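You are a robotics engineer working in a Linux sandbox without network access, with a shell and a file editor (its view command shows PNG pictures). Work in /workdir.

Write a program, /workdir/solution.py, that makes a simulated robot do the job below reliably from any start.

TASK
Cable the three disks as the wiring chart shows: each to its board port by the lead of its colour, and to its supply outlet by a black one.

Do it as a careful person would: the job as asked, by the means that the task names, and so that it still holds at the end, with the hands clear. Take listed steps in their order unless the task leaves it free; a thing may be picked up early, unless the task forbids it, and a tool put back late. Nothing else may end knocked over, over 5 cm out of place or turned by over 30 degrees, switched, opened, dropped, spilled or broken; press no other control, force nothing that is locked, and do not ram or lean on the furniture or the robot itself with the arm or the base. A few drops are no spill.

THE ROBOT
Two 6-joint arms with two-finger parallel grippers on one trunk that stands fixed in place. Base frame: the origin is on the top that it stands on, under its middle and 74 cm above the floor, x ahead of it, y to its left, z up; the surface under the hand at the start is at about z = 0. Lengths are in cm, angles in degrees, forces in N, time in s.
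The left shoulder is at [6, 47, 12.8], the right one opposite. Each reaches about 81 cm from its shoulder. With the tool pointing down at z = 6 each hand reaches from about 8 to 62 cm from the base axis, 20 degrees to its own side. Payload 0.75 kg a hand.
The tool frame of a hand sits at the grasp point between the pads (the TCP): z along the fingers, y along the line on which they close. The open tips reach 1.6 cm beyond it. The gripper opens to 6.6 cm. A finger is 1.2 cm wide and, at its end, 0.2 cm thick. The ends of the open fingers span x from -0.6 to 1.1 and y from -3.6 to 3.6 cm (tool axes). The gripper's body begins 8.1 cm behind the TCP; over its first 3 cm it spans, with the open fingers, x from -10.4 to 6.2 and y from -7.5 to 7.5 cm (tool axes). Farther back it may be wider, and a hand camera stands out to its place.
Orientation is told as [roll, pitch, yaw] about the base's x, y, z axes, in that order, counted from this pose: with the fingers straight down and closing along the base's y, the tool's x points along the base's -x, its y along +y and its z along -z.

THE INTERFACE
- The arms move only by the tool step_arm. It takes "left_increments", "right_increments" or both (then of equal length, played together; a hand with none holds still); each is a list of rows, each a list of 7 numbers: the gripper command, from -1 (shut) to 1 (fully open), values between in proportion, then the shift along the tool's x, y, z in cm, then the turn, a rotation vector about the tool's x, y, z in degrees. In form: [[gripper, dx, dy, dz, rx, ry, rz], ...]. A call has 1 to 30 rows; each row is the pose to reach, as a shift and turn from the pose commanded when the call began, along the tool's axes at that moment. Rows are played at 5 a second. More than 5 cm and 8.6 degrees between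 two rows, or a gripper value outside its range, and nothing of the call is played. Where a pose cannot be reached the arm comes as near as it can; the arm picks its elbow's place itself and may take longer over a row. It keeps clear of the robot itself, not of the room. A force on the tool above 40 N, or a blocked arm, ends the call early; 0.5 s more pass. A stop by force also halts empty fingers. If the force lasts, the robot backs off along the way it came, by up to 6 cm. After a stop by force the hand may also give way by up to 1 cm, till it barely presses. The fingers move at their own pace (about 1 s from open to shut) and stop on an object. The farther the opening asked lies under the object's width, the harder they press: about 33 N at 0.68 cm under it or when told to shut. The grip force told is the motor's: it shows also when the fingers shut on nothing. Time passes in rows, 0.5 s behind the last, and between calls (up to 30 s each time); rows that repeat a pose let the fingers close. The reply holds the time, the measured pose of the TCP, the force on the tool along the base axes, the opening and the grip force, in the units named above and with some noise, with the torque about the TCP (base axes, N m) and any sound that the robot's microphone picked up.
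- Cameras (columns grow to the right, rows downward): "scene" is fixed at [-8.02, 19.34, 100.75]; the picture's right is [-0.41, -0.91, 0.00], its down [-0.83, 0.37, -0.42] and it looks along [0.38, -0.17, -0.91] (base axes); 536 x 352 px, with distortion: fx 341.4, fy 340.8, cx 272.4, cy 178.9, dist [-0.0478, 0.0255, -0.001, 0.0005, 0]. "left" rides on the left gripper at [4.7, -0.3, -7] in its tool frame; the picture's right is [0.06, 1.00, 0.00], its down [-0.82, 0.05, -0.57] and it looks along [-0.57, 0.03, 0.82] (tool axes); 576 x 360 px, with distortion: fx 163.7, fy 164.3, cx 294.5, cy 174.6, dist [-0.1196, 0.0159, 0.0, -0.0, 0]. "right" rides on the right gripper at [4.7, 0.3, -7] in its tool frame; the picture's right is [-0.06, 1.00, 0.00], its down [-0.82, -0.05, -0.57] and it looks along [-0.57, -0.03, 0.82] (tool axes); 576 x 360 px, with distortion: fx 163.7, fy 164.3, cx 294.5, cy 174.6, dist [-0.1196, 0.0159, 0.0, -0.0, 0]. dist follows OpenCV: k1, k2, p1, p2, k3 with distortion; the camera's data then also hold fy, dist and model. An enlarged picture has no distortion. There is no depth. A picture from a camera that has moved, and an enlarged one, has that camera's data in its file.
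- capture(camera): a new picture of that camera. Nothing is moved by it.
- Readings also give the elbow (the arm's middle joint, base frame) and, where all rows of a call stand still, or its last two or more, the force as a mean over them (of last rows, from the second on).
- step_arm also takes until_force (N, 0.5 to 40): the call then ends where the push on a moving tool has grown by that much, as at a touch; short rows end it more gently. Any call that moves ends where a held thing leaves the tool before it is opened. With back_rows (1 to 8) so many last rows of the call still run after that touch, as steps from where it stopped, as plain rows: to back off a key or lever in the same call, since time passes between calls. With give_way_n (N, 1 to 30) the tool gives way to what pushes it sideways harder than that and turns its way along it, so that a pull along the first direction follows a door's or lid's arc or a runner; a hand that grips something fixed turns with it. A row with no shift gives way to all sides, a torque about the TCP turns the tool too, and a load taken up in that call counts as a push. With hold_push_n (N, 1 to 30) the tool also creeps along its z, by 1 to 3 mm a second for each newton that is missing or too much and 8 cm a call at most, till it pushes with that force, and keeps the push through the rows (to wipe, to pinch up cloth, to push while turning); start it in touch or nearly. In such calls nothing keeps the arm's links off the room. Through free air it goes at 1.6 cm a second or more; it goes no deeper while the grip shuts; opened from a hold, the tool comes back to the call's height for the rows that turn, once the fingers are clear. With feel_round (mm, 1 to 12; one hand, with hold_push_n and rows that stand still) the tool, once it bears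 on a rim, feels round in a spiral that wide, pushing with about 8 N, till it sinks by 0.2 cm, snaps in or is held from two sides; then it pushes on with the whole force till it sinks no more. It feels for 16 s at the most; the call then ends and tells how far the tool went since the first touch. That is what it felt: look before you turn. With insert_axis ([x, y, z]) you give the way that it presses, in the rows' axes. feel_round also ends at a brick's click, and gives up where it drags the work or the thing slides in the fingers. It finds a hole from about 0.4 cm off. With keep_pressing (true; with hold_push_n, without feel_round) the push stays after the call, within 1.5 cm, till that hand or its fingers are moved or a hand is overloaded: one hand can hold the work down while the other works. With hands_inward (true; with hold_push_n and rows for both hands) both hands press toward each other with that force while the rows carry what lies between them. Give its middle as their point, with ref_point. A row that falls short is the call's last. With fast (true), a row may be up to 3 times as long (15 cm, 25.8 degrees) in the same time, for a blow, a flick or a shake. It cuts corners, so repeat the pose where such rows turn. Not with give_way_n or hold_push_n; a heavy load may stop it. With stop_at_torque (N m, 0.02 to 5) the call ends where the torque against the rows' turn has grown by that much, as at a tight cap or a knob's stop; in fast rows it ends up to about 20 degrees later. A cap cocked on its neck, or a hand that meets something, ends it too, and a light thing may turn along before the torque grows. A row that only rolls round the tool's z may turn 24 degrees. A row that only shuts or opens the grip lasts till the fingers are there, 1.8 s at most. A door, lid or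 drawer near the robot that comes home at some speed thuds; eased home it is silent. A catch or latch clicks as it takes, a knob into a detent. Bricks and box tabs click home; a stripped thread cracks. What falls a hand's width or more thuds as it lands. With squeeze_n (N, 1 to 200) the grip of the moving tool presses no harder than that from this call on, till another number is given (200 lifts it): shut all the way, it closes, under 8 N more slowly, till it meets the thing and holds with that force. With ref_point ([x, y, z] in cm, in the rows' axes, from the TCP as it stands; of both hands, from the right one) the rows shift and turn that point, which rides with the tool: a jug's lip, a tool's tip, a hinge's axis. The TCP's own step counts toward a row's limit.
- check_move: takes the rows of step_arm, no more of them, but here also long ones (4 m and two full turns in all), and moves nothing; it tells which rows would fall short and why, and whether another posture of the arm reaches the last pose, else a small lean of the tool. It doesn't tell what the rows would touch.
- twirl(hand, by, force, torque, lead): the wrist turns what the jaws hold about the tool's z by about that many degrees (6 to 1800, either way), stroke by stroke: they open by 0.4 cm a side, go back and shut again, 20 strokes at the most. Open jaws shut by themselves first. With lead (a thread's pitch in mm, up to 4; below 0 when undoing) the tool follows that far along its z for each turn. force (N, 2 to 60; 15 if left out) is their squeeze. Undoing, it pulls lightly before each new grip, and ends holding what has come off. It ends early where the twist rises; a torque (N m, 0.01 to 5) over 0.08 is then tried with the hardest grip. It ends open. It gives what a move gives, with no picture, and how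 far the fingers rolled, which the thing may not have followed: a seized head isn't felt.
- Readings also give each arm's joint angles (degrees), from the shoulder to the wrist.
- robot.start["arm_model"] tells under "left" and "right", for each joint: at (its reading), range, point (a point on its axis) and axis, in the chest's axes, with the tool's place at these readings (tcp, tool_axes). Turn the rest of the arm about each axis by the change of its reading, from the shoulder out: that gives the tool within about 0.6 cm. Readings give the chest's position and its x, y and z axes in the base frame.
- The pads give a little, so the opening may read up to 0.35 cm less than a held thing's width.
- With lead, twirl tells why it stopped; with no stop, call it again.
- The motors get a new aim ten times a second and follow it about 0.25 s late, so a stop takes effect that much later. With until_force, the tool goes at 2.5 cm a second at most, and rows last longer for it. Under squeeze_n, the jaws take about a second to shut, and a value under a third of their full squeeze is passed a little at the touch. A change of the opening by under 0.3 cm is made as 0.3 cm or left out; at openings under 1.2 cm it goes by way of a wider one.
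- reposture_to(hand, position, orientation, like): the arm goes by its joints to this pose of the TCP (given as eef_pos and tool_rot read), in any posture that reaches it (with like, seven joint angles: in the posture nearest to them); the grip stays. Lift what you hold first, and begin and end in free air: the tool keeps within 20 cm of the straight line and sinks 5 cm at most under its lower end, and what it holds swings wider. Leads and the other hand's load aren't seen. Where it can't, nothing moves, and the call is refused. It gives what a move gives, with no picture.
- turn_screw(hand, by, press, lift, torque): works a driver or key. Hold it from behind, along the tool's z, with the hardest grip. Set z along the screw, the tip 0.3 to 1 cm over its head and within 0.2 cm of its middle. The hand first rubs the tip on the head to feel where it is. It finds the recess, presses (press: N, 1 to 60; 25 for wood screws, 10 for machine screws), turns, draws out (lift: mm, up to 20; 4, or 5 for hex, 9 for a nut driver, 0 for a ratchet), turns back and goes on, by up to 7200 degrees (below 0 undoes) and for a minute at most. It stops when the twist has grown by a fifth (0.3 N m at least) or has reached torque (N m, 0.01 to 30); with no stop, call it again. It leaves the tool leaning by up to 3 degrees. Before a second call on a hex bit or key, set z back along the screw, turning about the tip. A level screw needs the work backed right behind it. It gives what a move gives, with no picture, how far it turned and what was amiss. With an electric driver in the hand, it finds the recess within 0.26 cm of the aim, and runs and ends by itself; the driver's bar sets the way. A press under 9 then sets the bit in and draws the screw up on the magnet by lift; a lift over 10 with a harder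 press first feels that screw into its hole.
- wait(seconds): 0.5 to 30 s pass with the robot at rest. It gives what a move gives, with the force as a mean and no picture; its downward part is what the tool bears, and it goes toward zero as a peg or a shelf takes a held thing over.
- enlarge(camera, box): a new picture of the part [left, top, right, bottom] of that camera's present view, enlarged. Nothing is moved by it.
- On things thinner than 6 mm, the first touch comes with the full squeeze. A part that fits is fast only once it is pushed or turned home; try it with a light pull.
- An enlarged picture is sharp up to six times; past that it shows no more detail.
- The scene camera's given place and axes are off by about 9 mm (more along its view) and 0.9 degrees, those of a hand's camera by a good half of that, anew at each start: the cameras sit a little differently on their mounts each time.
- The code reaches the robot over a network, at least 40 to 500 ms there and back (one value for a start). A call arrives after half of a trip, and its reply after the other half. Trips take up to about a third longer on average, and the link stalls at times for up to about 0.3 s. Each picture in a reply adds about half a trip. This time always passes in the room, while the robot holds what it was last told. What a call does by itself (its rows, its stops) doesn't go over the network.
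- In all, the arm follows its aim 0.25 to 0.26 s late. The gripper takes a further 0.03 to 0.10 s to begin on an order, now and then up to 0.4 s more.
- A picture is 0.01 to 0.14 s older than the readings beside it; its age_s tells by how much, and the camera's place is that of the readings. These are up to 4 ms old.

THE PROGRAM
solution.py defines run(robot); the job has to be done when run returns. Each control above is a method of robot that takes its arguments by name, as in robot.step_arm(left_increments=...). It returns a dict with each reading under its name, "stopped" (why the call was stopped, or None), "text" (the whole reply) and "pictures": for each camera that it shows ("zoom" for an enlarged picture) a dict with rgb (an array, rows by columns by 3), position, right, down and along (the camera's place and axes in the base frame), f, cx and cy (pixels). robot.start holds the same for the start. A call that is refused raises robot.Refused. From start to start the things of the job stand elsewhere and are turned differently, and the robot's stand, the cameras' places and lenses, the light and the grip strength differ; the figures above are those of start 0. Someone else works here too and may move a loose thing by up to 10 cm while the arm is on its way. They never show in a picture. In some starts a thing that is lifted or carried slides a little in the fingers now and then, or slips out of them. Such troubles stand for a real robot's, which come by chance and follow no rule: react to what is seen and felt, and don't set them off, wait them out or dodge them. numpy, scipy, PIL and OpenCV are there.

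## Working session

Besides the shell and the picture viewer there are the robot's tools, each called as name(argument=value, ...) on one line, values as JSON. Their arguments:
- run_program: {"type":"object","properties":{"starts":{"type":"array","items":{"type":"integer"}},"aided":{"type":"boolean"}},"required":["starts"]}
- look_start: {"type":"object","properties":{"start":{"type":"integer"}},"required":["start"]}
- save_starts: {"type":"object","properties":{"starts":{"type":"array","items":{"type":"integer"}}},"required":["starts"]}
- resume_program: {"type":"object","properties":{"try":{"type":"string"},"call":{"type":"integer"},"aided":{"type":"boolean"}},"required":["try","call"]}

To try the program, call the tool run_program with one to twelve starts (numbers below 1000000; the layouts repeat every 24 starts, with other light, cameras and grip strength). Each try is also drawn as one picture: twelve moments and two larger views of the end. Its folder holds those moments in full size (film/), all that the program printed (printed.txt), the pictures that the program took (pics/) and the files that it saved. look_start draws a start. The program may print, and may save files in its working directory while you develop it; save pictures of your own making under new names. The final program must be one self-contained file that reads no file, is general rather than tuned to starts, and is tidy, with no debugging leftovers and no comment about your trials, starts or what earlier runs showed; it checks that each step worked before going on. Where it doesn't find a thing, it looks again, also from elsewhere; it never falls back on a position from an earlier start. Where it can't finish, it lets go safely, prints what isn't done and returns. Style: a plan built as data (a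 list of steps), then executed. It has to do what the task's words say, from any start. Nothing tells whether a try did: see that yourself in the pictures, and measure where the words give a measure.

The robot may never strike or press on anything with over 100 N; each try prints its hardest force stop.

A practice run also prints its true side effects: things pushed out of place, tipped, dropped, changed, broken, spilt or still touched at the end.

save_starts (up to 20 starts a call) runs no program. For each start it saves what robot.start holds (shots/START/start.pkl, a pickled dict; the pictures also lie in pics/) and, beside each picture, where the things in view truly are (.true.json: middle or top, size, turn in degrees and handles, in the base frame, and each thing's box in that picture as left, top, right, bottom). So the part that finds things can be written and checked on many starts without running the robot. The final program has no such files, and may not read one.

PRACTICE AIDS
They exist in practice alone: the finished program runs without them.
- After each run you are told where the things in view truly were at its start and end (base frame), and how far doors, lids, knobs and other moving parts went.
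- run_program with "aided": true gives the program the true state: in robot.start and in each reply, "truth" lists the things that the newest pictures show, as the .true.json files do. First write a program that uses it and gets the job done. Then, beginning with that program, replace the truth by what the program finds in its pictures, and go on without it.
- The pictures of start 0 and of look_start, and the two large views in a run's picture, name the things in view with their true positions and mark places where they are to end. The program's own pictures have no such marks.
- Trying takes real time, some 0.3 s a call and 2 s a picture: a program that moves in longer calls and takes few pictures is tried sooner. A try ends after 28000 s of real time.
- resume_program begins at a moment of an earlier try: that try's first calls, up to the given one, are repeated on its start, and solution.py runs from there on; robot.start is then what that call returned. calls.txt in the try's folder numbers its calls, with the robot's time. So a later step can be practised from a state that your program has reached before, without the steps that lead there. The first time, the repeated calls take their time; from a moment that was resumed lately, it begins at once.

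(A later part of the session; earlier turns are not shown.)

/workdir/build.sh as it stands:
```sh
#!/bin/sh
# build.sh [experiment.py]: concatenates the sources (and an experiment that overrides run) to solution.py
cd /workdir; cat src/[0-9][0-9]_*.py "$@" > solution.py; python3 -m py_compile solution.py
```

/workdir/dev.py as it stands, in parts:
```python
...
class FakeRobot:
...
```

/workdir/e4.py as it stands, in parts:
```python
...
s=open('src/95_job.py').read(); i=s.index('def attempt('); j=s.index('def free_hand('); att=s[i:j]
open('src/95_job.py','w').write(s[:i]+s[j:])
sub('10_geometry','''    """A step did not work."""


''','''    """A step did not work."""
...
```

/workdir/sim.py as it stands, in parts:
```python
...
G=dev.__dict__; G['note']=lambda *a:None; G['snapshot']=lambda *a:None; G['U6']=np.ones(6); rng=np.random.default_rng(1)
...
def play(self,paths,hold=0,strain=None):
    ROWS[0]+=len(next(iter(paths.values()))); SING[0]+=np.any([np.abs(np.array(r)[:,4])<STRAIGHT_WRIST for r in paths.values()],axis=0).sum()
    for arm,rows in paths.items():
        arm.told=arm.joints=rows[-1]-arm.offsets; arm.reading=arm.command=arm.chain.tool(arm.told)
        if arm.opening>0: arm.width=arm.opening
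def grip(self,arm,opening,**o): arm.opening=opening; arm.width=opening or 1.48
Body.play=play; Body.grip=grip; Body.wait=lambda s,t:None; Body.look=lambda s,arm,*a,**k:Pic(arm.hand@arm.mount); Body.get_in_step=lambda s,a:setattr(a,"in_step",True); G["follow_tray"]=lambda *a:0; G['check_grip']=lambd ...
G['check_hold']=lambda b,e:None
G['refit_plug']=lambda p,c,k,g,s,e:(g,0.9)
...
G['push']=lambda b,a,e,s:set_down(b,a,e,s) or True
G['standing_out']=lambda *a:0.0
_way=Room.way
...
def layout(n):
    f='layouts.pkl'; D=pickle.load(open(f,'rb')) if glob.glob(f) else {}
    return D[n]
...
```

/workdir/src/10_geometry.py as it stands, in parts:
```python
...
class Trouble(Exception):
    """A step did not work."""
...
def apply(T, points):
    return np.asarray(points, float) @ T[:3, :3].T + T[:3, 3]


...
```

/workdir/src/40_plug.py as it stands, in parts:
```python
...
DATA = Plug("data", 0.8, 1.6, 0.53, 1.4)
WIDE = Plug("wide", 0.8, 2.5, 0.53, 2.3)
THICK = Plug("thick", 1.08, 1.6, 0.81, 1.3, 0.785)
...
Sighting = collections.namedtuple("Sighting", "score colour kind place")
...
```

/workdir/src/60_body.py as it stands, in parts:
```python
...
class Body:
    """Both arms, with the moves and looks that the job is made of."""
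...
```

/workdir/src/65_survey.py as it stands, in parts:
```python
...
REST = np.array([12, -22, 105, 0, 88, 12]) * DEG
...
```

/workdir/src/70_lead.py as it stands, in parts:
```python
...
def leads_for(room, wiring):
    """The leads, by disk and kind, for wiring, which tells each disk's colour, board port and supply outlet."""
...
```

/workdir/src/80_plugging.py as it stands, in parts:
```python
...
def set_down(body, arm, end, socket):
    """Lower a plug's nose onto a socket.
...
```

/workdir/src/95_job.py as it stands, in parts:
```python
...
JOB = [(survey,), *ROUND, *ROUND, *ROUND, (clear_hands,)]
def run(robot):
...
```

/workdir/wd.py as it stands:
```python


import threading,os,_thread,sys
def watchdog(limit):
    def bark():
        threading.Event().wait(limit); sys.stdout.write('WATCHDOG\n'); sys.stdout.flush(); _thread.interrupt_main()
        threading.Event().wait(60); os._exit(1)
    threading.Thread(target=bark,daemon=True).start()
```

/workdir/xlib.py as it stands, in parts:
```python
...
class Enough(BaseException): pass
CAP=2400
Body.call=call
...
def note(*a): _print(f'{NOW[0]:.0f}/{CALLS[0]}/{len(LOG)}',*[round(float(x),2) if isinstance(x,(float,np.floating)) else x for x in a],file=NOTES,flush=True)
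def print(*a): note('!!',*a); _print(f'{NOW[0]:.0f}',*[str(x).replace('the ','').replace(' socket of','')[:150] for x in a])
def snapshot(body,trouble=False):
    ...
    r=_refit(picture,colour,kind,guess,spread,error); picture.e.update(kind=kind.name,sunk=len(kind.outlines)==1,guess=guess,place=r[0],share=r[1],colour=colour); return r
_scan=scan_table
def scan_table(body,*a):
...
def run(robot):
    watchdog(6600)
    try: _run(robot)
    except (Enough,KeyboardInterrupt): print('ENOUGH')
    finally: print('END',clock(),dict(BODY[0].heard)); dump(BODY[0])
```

```bash
cd /workdir && export OMP_NUM_THREADS=1 && python3 - <<'E'
import json,glob,numpy as np
for n in range(24):
    T={}
    for f in glob.glob(f'shots/{n}/pics/*.true.json'):
        t=json.load(open(f)); t=t if isinstance(t,list) else t.get('things',t)
        for x in t: T[x['name'],tuple(x.get('centre',x.get('top')))]=x
    P=[k for k in T if 'plug' in k[0]]
    d=np.array([k[1] for k in P if 'data' in k[0]]); b=np.array([k[1] for k in P if 'power' in k[0]])
    print(n,len(d),len(b),'data',d.mean(0)[:2].round(),'black',b.mean(0)[:2].round() if len(b) else None,sorted({k[0] for k in T if 'plug' not in k[0] and 'lead' not in k[0]}))
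E
ls runs | tr '\n' ' '; grep -h TRAY runs/030_start*/notes.txt
```

```text
0 6 4 data [28. 16.] black [ 23. -24.] []
1 6 4 data [35. 18.] black [ 26. -29.] []
2 6 4 data [32. 18.] black [ 27. -29.] []
3 6 4 data [32. 16.] black [ 24. -23.] []
4 6 4 data [33. 19.] black [ 24. -20.] []
5 6 4 data [18. 16.] black [ 19. -27.] []
6 6 4 data [30. 20.] black [ 25. -25.] []
7 6 4 data [30. 13.] black [ 28. -34.] []
8 6 4 data [35. 15.] black [ 28. -29.] []
9 6 4 data [27. 22.] black [ 18. -17.] []
10 6 4 data [34. 16.] black [ 19. -24.] []
11 6 4 data [33. 23.] black [ 28. -25.] []
12 6 4 data [34. 18.] black [ 29. -30.] []
13 6 4 data [33. 18.] black [ 27. -31.] []
14 6 4 data [22. 21.] black [ 21. -23.] []
15 6 4 data [33. 24.] black [ 27. -23.] []
16 6 4 data [36. -4.] black [ 29. -50.] []
17 6 4 data [32. 15.] black [ 25. -31.] []
18 6 4 data [29. 16.] black [ 21. -25.] []
19 6 4 data [28. 16.] black [ 22. -25.] []
20 6 4 data [29. 22.] black [ 16. -21.] []
21 6 4 data [33. 14.] black [ 29. -30.] []
22 6 4 data [31. 18.] black [ 28. -29.] []
23 6 4 data [29. 24.] black [ 23. -20.] []
004_start0 005_start0 006_start0 007_start0 008_start0 009_start0 011_start0 012_start0 012_start2 012_start7 013_start3 014_start3 015_start0 015_start2 015_start7 016_start0 017_start10 017_start11 017_start12 017_start14 017_start16 017_start17 017_start21 017_start5 017_start8 017_start9 018_start0 019_start0 020_start0 021_start0 022_start0 022_start5 023_start0 023_start9 024_start0 024_start12 024_start5 024_start9 025_start1 025_start12 025_start2 025_start3 025_start4 025_start6 025_start7 025_start8 026_start4 027_start4 029_start10 029_start11 029_start12 029_start33 029_start34 029_start35 029_start36 029_start57 029_start58 029_start59 029_start60 029_start9 030_start0 030_start1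 030_start10 030_start12 030_start14 030_start16 030_start17 030_start2 030_start21 030_start3 030_start5 030_start9 031_start0 031_start5 032_start0 032_start5 033_start0 033_start5 107/45/23 TRAY [34.26 -5.06  0.04] 0.43
945/412/88 ASTRAY t: 945.3
98/45/23 TRAY [31.15 -6.33  0.06] -1.5
108/45/23 TRAY [32.6  -4.71  0.02] -0.78
926/406/87 ASTRAY t: 926.0
105/45/23 TRAY [33.52 -6.98  0.06] 4.54
645/281/64 ASTRAY t: 644.6
109/45/23 TRAY [28.39  0.13  0.01] 3.06
1050/454/95 ASTRAY t: 1049.8
1107/480/100 ASTRAY t: 1107.0
1154/503/105 ASTRAY t: 1154.3
102/44/21 TRAY [ 28.27 -26.6    0.02] 7.95
1886/803/183 ASTRAY t: 1885.6
2061/881/199 ASTRAY t: 2061.3
2347/1008/229 ASTRAY t: 2346.9
103/45/23 TRAY [35.87 -6.71  0.03] 3.27
1338/593/125 ASTRAY t: 1338.2
116/45/23 TRAY [28.08 -5.75  0.02] -6.41
663/263/62 ASTRAY t: 662.9
1169/474/100 ASTRAY t: 1168.8
1228/502/107 ASTRAY t: 1228.1
2089/808/161 ASTRAY t: 2089.3
2114/823/163 ASTRAY t: 2114.0
102/45/23 TRAY [26.42 -6.35 -0.02] 0.93
620/274/69 ASTRAY t: 620.5
1123/490/113 ASTRAY t: 1123.4
1313/568/130 ASTRAY t: 1312.8
1701/722/162 ASTRAY t: 1701.4
1709/729/165 ASTRAY t: 1708.8
122/48/24 TRAY [32.21 -7.35  0.02] -3.04
1103/440/95 ASTRAY t: 1103.1
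1882/725/159 ASTRAY t: 1881.5
1892/733/160 ASTRAY t: 1891.6
2031/778/171 ASTRAY t: 2031.2
97/45/23 TRAY [23.07 -6.46  0.08] 5.17
255/123/35 ASTRAY t: 255.2
259/127/35 ASTRAY t: 258.9
948/467/97 ASTRAY t: 947.5
1331/629/134 ASTRAY t: 1331.2
1581/768/154 ASTRAY t: 1581.4
1596/778/154 ASTRAY t: 1595.5
1597/779/154 ASTRAY t: 1597.3
1599/780/154 ASTRAY t: 1598.9
1600/781/154 ASTRAY t: 1600.0
1612/789/154 ASTRAY t: 1611.9
100/45/23 TRAY [29.37 -0.86  0.12] 7.31
1079/488/111 ASTRAY t: 1079.1
1085/493/113 ASTRAY t: 1084.9
1091/499/115 ASTRAY t: 1090.8
1099/507/117 ASTRAY t: 1098.6
1104/512/119 ASTRAY t: 1103.7
1111/517/121 ASTRAY t: 1111.2
1383/638/141 ASTRAY t: 1382.6
```

```bash
cd /workdir && export OMP_NUM_THREADS=1 && cat > sim2.py <<'E'
import sys; ARGS=sys.argv[1:]; sys.argv=['x']
import sim
from sim import *
import random
G['LOG']=[]; G['TAG']=['']; G['clock']=lambda:''
def note(*a):
    if a[0].isupper() and a[0]!='INSPECT': print(' ',a[0].lower()[:6]+'-'+a[1][0]+('0' if 'disk' in a[2] else '1'),end='')
G['note']=note
G['print']=lambda s:print('\n   !',s.replace('the ','').replace('socket of ','')[:90],end='')
P=float(ARGS[1])
def risk(p,what):
    if random.random()<p*P: raise Trouble('injected '+what)
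G['check_grip']=lambda *a:risk(0.3,'grip')
G['check_hold']=lambda b,e:risk(0.12,'hold')
def push(b,a,e,s):
    set_down(b,a,e,s); ok=random.random()>0.3*P; b.heard['snap']+=ok; return ok
G['push']=push
G['standing_out']=lambda *a:0.7 if (hash(a[2].name)+int(a[0].time/300))%9==0 else 0.0
_play=Body.play
def play2(self,paths,hold=0,strain=None):
    self.time+=0.2*len(next(iter(paths.values())))+1; _play(self,paths); risk(0.004,'stop')
Body.play=play2
def survey_(body):
    sim.BODY=body; tray,chart,plugs=layout(N); body.room.tray,body.room.chart=tray,chart
    body.PL=[Sighting(s,c,{'data':DATA,'wide':WIDE,'thick':THICK}[k],T) for s,c,k,T in plugs]
    for arm in body.arms: play(body,{arm:REST[None]})
    body.leads=leads_for(body.room,{1:('red',1,1),2:('yellow',2,2),3:('blue',3,3)})
def scan_table(body,colour,turn):
    print(f'\n{body.time:.0f} {colour}:',end='')
    body.plugs=[p for p in body.PL if p.colour==colour]; body.cables=[(apply(p.place,(0,0,-8))*(1,1,0)+(0,0,.25),math.atan2(p.place[1,2],p.place[0,2])) for p in body.plugs]
    if random.random()<0.2*P: body.plugs=[]
G['scan_table']=scan_table; JOB[0]=(survey_,)
for N in eval(ARGS[0]):
    random.seed(N); t=time.time(); run(FakeRobot(N)); print('\n== layout',N,'time',round(sim.BODY.time),'real',round(time.time()-t),[l.fitted for l in sim.BODY.leads.values()])
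E
(timeout 280 python3 sim2.py "(1,3)" 1 > s1.txt 2>&1 &) ; timeout 280 python3 sim2.py "(6,7)" 1.5 > s2.txt 2>&1; cat s1.txt s2.txt | cut -c1-200
```

```text
0 yellow:  drag-l0
17 yellow:  drag-l0
   ! yellow lead from data disk 2 to board port 2: injected stop
45 yellow:  pick-l1  take-r0  plug_i-r0  plug_i-l1
184 blue:  pick-l1
   ! blue lead from data disk 3 to board port 3: injected hold  take-r0  plug_i-r0  plug_i-l1
289 black:  pick-r1  hand_o-l1
   ! black lead from power disk 3 to supply outlet 3: injected grip  hand_o-l1
   ! black lead from power disk 3 to supply outlet 3: injected grip  hand_o-l1
   ! black lead from power disk 3 to supply outlet 3: injected hold
   ! <lambda>: injected hold
   ! <lambda>: injected grip
421 black:  pick-r1  hand_o-l1
   ! black lead from power disk 3 to supply outlet 3: injected grip  hand_o-l1
   ! black lead from power disk 3 to supply outlet 3: injected grip  hand_o-l1
   ! <lambda>: injected hold  take-r0  plug_i-r0  hand_o-r1  plug_i-r1
   ! black lead from power disk 3 to supply outlet 3: injected hold
   ! <lambda>: injected hold
   ! <lambda>: injected grip  unplug-r0
   ! black lead from power disk 3 to supply outlet 3: injected grip  unplug-r0  hand_o-l0
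   ! <lambda>: injected hold  take-r1
   ! black lead from power disk 3 to supply outlet 3: injected hold
   ! <lambda>: injected hold  plug_i-r1  hand_o-r0
   ! black lead from power disk 3 to supply outlet 3: injected hold
849 black:  pick-r1  hand_o-l1
   ! <lambda>: injected hold
   ! black lead from power disk 2 to supply outlet 2: injected grip  hand_o-l1
   ! black lead from power disk 2 to supply outlet 2: injected grip  hand_o-l1  take-r0  plug_i-r0  hand_o-r1
   ! black lead from power disk 2 to supply outlet 2: injected grip  hand_o-r1
   ! black lead from power disk 2 to supply outlet 2: injected hold  hand_o-r1
   ! black lead from power disk 2 to supply outlet 2: injected grip  hand_o-r1
   ! black lead from power disk 2 to supply outlet 2: injected grip  hand_o-r1  plug_i-r1
1163 black:  drag-r0
1182 black:  pick-r1  take-l0  plug_i-l0  plug_i-r1
1334 red:  drag-l0
1351 red:  pick-l0
   ! red lead from data disk 1 to board port 1: injected stop  take-r1
   ! red lead from data disk 1 to board port 1: injected hold  plug_i-l0  plug_i-r1
   ! red lead from data disk 1 to board port 1: injected stop  plug_i-r1  unplug-r1  hand_o-l1  take-r0  plug_i-r0  hand_o-r1
   ! black lead from power disk 3 to supply outlet 3: injected hold  hand_o-r1  plug_i-r1
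   ! The plug has come out of board port 3.  unplug-r0
   ! blue lead from data disk 3 to board port 3: injected grip  unplug-r0  take-l1  plug_i-r0
   ! blue lead from data disk 3 to board port 3: injected hold  plug_i-r0  plug_i-l1
   ! blue lead from data disk 3 to board port 3: injected hold
   ! <lambda>: injected hold
   ! <lambda>: injected grip  unplug-r0
   ! blue lead from data disk 3 to board port 3: injected grip  unplug-r0  take-l1  plug_i-r0  plug_i-l1
   ! The plug has come out of board port 1.
   ! The plug has come out of board port 2.
   ! The plug has come out of supply outlet 2.
   ! The plug has come out of power disk 3.
   ! Not done: red lead from data disk 1 to board port 1.
   ! Not done: yellow lead from data disk 2 to board port 2.
   ! Not done: black lead from power disk 2 to supply outlet 2.
   ! Not done: black lead from power disk 3 to supply outlet 3.
== layout 1 time 2095 real 56 [False, True, False, False, True, False]

0 yellow:  pick-l1
   ! yellow lead from data disk 2 to board port 2: injected hold  take-r0  plug_i-r0  plug_i-l1
112 blue:  pick-l1  take-r0  plug_i-r0
   ! blue lead from data disk 3 to board port 3: injected hold  plug_i-r0  plug_i-l1
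254 black:  pick-r1  hand_o-l1  take-r0  plug_i-r0  hand_o-r1  plug_i-r1
447 black:  drag-r0
464 black:  pick-r1  hand_o-l1  take-r0
   ! black lead from power disk 2 to supply outlet 2: injected hold  plug_i-r0  hand_o-r1  plug_i-r1
643 black:  pick-r1
   ! black lead from power disk 1 to supply outlet 1: injected hold  take-l0
   ! black lead from power disk 1 to supply outlet 1: injected stop
   ! <lambda>: injected hold
   ! <lambda>: injected grip
711 black:  drag-r0
727 black:  pick-r1  take-l0  plug_i-l0  plug_i-r1
866 red:  drag-l0
883 red:  drag-l0
896 red:  pick-l0  take-r1  plug_i-l0  plug_i-r1
== layout 3 time 1101 real 41 [True, True, True, True, True, True]

0 yellow:  pick-l1
   ! yellow lead from data disk 2 to board port 2: injected stop
18 yellow:  pick-l1  take-r0  plug_i-r0  plug_i-l1
161 blue:  drag-l0
177 blue:  pick-l1  take-r0  plug_i-r0
   ! blue lead from data disk 3 to board port 3: injected hold
   ! <lambda>: injected hold
   ! <lambda>: injected grip  take-r0  plug_i-r0  plug_i-l1
   ! blue lead from data disk 3 to board port 3: injected hold  plug_i-l1
409 black:  pick-r1
   ! black lead from power disk 3 to supply outlet 3: injected hold  hand_o-l1
   ! black lead from power disk 3 to supply outlet 3: injected hold  hand_o-l1
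   ! black lead from power disk 3 to supply outlet 3: injected hold  hand_o-l1  take-r0  plug_i-r0  hand_o-r1
   ! black lead from power disk 3 to supply outlet 3: injected hold
   ! <lambda>: injected hold
   ! <lambda>: injected grip  unplug-r0
   ! black lead from power disk 3 to supply outlet 3: injected hold
   ! <lambda>: injected hold  hand_o-l0
   ! <lambda>: injected hold
   ! black lead from power disk 3 to supply outlet 3: injected hold  hand_o-l0  take-r1  plug_i-r1
   ! black lead from power disk 3 to supply outlet 3: injected hold
   ! <lambda>: injected hold
   ! <lambda>: injected hold  plug_i-r1
   ! black lead from power disk 3 to supply outlet 3: injected hold  plug_i-r1  hand_o-r0
   ! <lambda>: injected hold  plug_i-r0
733 black:  pick-r1  take-l0
   ! black lead from power disk 2 to supply outlet 2: injected stop  take-l0  plug_i-l0  plug_i-r1
897 black:  pick-r1
   ! black lead from power disk 1 to supply outlet 1: injected stop  take-l0  plug_i-l0  plug_i-r1
   ! black lead from power disk 1 to supply outlet 1: injected hold  plug_i-r1
1048 red:  drag-l0
1066 red:  pick-l1
   ! red lead from data disk 1 to board port 1: injected stop  hand_o-r1  take-l0  plug_i-l0  hand_o-l1
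   ! red lead from data disk 1 to board port 1: injected stop  hand_o-l1
   ! <lambda>: injected hold
   ! red lead from data disk 1 to board port 1: injected hold  hand_o-l1
   ! <lambda>: injected hold  plug_i-l1
== layout 6 time 1355 real 44 [True, True, True, True, True, True]

0 yellow:  pick-l1
   ! yellow lead from data disk 2 to board port 2: injected hold  take-r0  plug_i-r0  plug_i-l1
128 blue:  drag-l0
145 blue:  pick-l1  take-r0  plug_i-r0  plug_i-l1
   ! blue lead from data disk 3 to board port 3: injected hold
   ! <lambda>: injected hold
   ! <lambda>: injected grip  unplug-r0
   ! blue lead from data disk 3 to board port 3: injected stop  unplug-r0  take-l1  plug_i-r0
   ! blue lead from data disk 3 to board port 3: injected stop
   ! <lambda>: injected hold
   ! <lambda>: injected grip  take-r0  plug_i-r0
   ! blue lead from data disk 3 to board port 3: injected hold
   ! <lambda>: injected hold  plug_i-r0  plug_i-l1
511 black:  pick-r1
   ! black lead from power disk 3 to supply outlet 3: injected hold  hand_o-l1
   ! black lead from power disk 3 to supply outlet 3: injected grip  hand_o-l1  take-r0  plug_i-r0
   ! black lead from power disk 3 to supply outlet 3: injected hold  plug_i-r0  hand_o-r1
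   ! black lead from power disk 3 to supply outlet 3: injected hold  hand_o-r1
   ! black lead from power disk 3 to supply outlet 3: injected grip  hand_o-r1  plug_i-r1
718 black:  pick-r1
   ! black lead from power disk 2 to supply outlet 2: injected hold  hand_o-l1
   ! black lead from power disk 2 to supply outlet 2: injected hold  hand_o-l1
   ! black lead from power disk 2 to supply outlet 2: injected hold  take-r0  plug_i-r0
   ! black lead from power disk 2 to supply outlet 2: injected hold  plug_i-r0  hand_o-r1
   ! black lead from power disk 2 to supply outlet 2: injected hold  hand_o-r1
   ! black lead from power disk 2 to supply outlet 2: injected hold
   ! <lambda>: injected hold
   ! <lambda>: injected grip  unplug-r0
   ! black lead from power disk 2 to supply outlet 2: injected grip  unplug-r0  hand_o-l0
   ! black lead from power disk 2 to supply outlet 2: injected grip
   ! <lambda>: injected hold
   ! <lambda>: injected grip
967 black:  drag-r0
984 black:  pick-r1
   ! black lead from power disk 1 to supply outlet 1: injected stop  take-l0
   ! black lead from power disk 1 to supply outlet 1: injected stop  take-l0  plug_i-l0  plug_i-r1
1178 red:  pick-l0
   ! red lead from data disk 1 to board port 1: injected hold
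   ! <lambda>: injected hold
   ! <lambda>: injected grip
1216 red:  pick-l1
   ! red lead from data disk 1 to board port 1: injected stop
1252 red:  pick-l1  take-r0
   ! red lead from data disk 1 to board port 1: right arm can't get at hanging plug  take-r0  plug_i-r0  plug_i-l1
   ! red lead from data disk 1 to board port 1: injected hold  plug_i-l1
   ! red lead from data disk 1 to board port 1: injected stop  plug_i-l1
   ! The plug has come out of board port 3.  unplug-r0
   ! blue lead from data disk 3 to board port 3: injected hold  take-l1
   ! blue lead from data disk 3 to board port 3: injected hold  plug_i-r0  plug_i-l1
1675 black:  pick-r1
   ! black lead from power disk 2 to supply outlet 2: injected stop
1695 black:  pick-r1  hand_o-l1
   ! black lead from power disk 2 to supply outlet 2: injected hold
   ! <lambda>: injected hold
1776 black:  pick-r1  hand_o-l1  take-r0  plug_i-r0  hand_o-r1
   ! black lead from power disk 2 to supply outlet 2: injected grip  hand_o-r1
   ! <lambda>: injected hold
   ! black lead from power disk 2 to supply outlet 2: injected grip
   ! <lambda>: injected hold  hand_o-r1
   ! black lead from power disk 2 to supply outlet 2: injected grip
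   ! <lambda>: injected hold  unplug-r0
   ! black lead from power disk 2 to supply outlet 2: injected grip
   ! rest: injected stop  unplug-r0
   ! black lead from power disk 2 to supply outlet 2: injected grip  unplug-r0  hand_o-l0
   ! black lead from power disk 2 to supply outlet 2: injected hold
   ! <lambda>: injected hold  take-r1  plug_i-r1  hand_o-r0
   ! black lead from power disk 2 to supply outlet 2: injected grip
   ! The plug has come out of board port 1.
   ! The plug has come out of supply outlet 3.  unplug-r0
   ! black lead from power disk 3 to supply outlet 3: injected grip  unplug-r0
   ! black lead from power disk 3 to supply outlet 3: injected grip  unplug-r0
   ! black lead from power disk 3 to supply outlet 3: injected grip  unplug-r0  hand_o-l0
   ! black lead from power disk 3 to supply outlet 3: injected grip  hand_o-l0  take-r1  plug_i-r1
   ! black lead from power disk 3 to supply outlet 3: injected hold  plug_i-r1
   ! black lead from power disk 3 to supply outlet 3: injected hold  plug_i-r1  hand_o-r0
   ! black lead from power disk 3 to supply outlet 3: injected grip
   ! <lambda>: injected hold  hand_o-r0
   ! black lead from power disk 3 to supply outlet 3: injected grip
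   ! <lambda>: injected hold
   ! <lambda>: injected grip  unplug-r1
   ! black lead from power disk 3 to supply outlet 3: injected grip  unplug-r1  hand_o-l1  take-r0  plug_i-r0
   ! black lead from power disk 2 to supply outlet 2: injected hold
   ! <lambda>: injected hold  plug_i-r0  hand_o-r1
   ! black lead from power disk 2 to supply outlet 2: injected grip
   ! <lambda>: injected hold  hand_o-r1
   ! black lead from power disk 2 to supply outlet 2: injected grip
   ! <lambda>: injected hold  unplug-r0
   ! black lead from power disk 2 to supply outlet 2: injected grip  unplug-r0
   ! black lead from power disk 2 to supply outlet 2: injected grip  unplug-r0
   ! black lead from power disk 2 to supply outlet 2: injected grip  unplug-r0
   ! black lead from power disk 2 to supply outlet 2: injected grip  unplug-r0
   ! black lead from power disk 2 to supply outlet 2: injected grip  unplug-r0  hand_o-l0
   ! black lead from power disk 2 to supply outlet 2: injected grip  unplug-l0
   ! red lead from data disk 1 to board port 1: injected hold
   ! Not done: red lead from data disk 1 to board port 1.
   ! Not done: black lead from power disk 2 to supply outlet 2.
   ! Not done: black lead from power disk 3 to supply outlet 3.
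== layout 7 time 3055 real 85 [False, True, True, False, True, False]
```

```bash
cd /workdir && sed -i 's/^CAP=2400/CAP=1900/; s/watchdog(6600)/watchdog(4800)/' xlib.py && ./build.sh wd.py xlib.py && python3 chk.py; df -h /workdir | tail -1; du -sh runs; ls -la runs/030_start1 runs/029_start60 | head -30; grep -h END runs/030_start*/notes.txt
```

```text
twice ['refit_plug', 'Body', 'scan_table', 'run', 'os']
undefined ['count', 'side', 'tilt', 'twist', 'x']
unused []
unused methods []
unread attrs []
/dev/vda        252G  2.4G   79G   3% /
814M	runs
runs/029_start60:
total 1624
drwxr-xr-x  2 agent agent    4096 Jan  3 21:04 .
drwxr-xr-x 80 agent agent    4096 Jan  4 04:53 ..
-rw-r--r--  1 agent agent    1394 Jan  1  1970 calls.txt
-rw-r--r--  1 agent agent 1532599 Jan  1  1970 film.png
-rw-r--r--  1 agent agent    1176 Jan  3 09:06 printed.txt
-rw-r--r--  1 agent agent  107906 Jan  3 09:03 solution.py

runs/030_start1:
total 4244
drwxr-xr-x  2 agent agent    4096 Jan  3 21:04 .
drwxr-xr-x 80 agent agent    4096 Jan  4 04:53 ..
-rw-r--r--  1 agent agent   18141 Jan  1  1970 calls.txt
-rw-r--r--  1 agent agent 1595857 Jan  1  1970 film.png
-rw-r--r--  1 agent agent   28574 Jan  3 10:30 notes.txt
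-rw-r--r--  1 agent agent    1366 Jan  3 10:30 printed.txt
-rw-r--r--  1 agent agent   65951 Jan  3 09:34 snap_0144_pick.jpg
-rw-r--r--  1 agent agent   71305 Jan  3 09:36 snap_0180_take.jpg
-rw-r--r--  1 agent agent   66504 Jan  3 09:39 snap_0234_plug_in.jpg
-rw-r--r--  1 agent agent   66519 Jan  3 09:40 snap_0268_plug_in.jpg
-rw-r--r--  1 agent agent   65890 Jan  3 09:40 snap_0303_scan.jpg
-rw-r--r--  1 agent agent   66088 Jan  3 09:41 snap_0354_scan.jpg
-rw-r--r--  1 agent agent   65137 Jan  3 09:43 snap_0435_scan.jpg
-rw-r--r--  1 agent agent   66084 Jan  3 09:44 snap_0520_scan.jpg
-rw-r--r--  1 agent agent   66075 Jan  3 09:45 snap_0574_scan.jpg
-rw-r--r--  1 agent agent   65957 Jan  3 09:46 snap_0624_scan.jpg
-rw-r--r--  1 agent agent   65691 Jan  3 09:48 snap_0684_pick.jpg
-rw-r--r--  1 agent agent   66300 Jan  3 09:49 snap_0732_hand_over.jpg
-rw-r--r--  1 agent agent   74454 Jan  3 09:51 snap_0765_take.jpg
1739/770/162 !! END t=1739 real=3762 cpu=116 {'snap': 12}
1930/862/204 !! END t=1930 real=3684 cpu=154 {'thud': 3, 'snap': 9}
1764/782/171 !! END t=1764 real=3921 cpu=121 {'snap': 11, 'pop': 1, 'thud': 2}
1752/730/156 !! END t=1752 real=3809 cpu=142 {'snap': 12}
2200/954/220 !! END t=2200 real=4510 cpu=173 {'snap': 11, 'thud': 1}
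2403/1036/240 !! END t=2403 real=5123 cpu=180 {'snap': 11, 'thud': 2, 'pop': 1}
1729/795/190 !! END t=1729 real=3813 cpu=133 {'snap': 8, 'thud': 1, 'pop': 1}
2306/915/187 !! END t=2306 real=4476 cpu=139 {'snap': 10, 'thud': 2}
2269/960/218 !! END t=2269 real=4728 cpu=201 {'thud': 3, 'snap': 10, 'pop': 1}
2350/905/200 !! END t=2350 real=4604 cpu=189 {'snap': 10, 'pop': 2, 'thud': 1}
1612/789/154 !! END t=1612 real=4324 cpu=136 {'snap': 9, 'pop': 3}
1715/799/179 !! END t=1715 real=3706 cpu=145 {'snap': 10, 'thud': 1}
```

```bash
cd /workdir && sed -i 's/^CAP=1900/CAP=2100/; s/watchdog(4800)/watchdog(4900)/' xlib.py && ./build.sh wd.py xlib.py && cp -r src src_034
```

```text
(no output)
```

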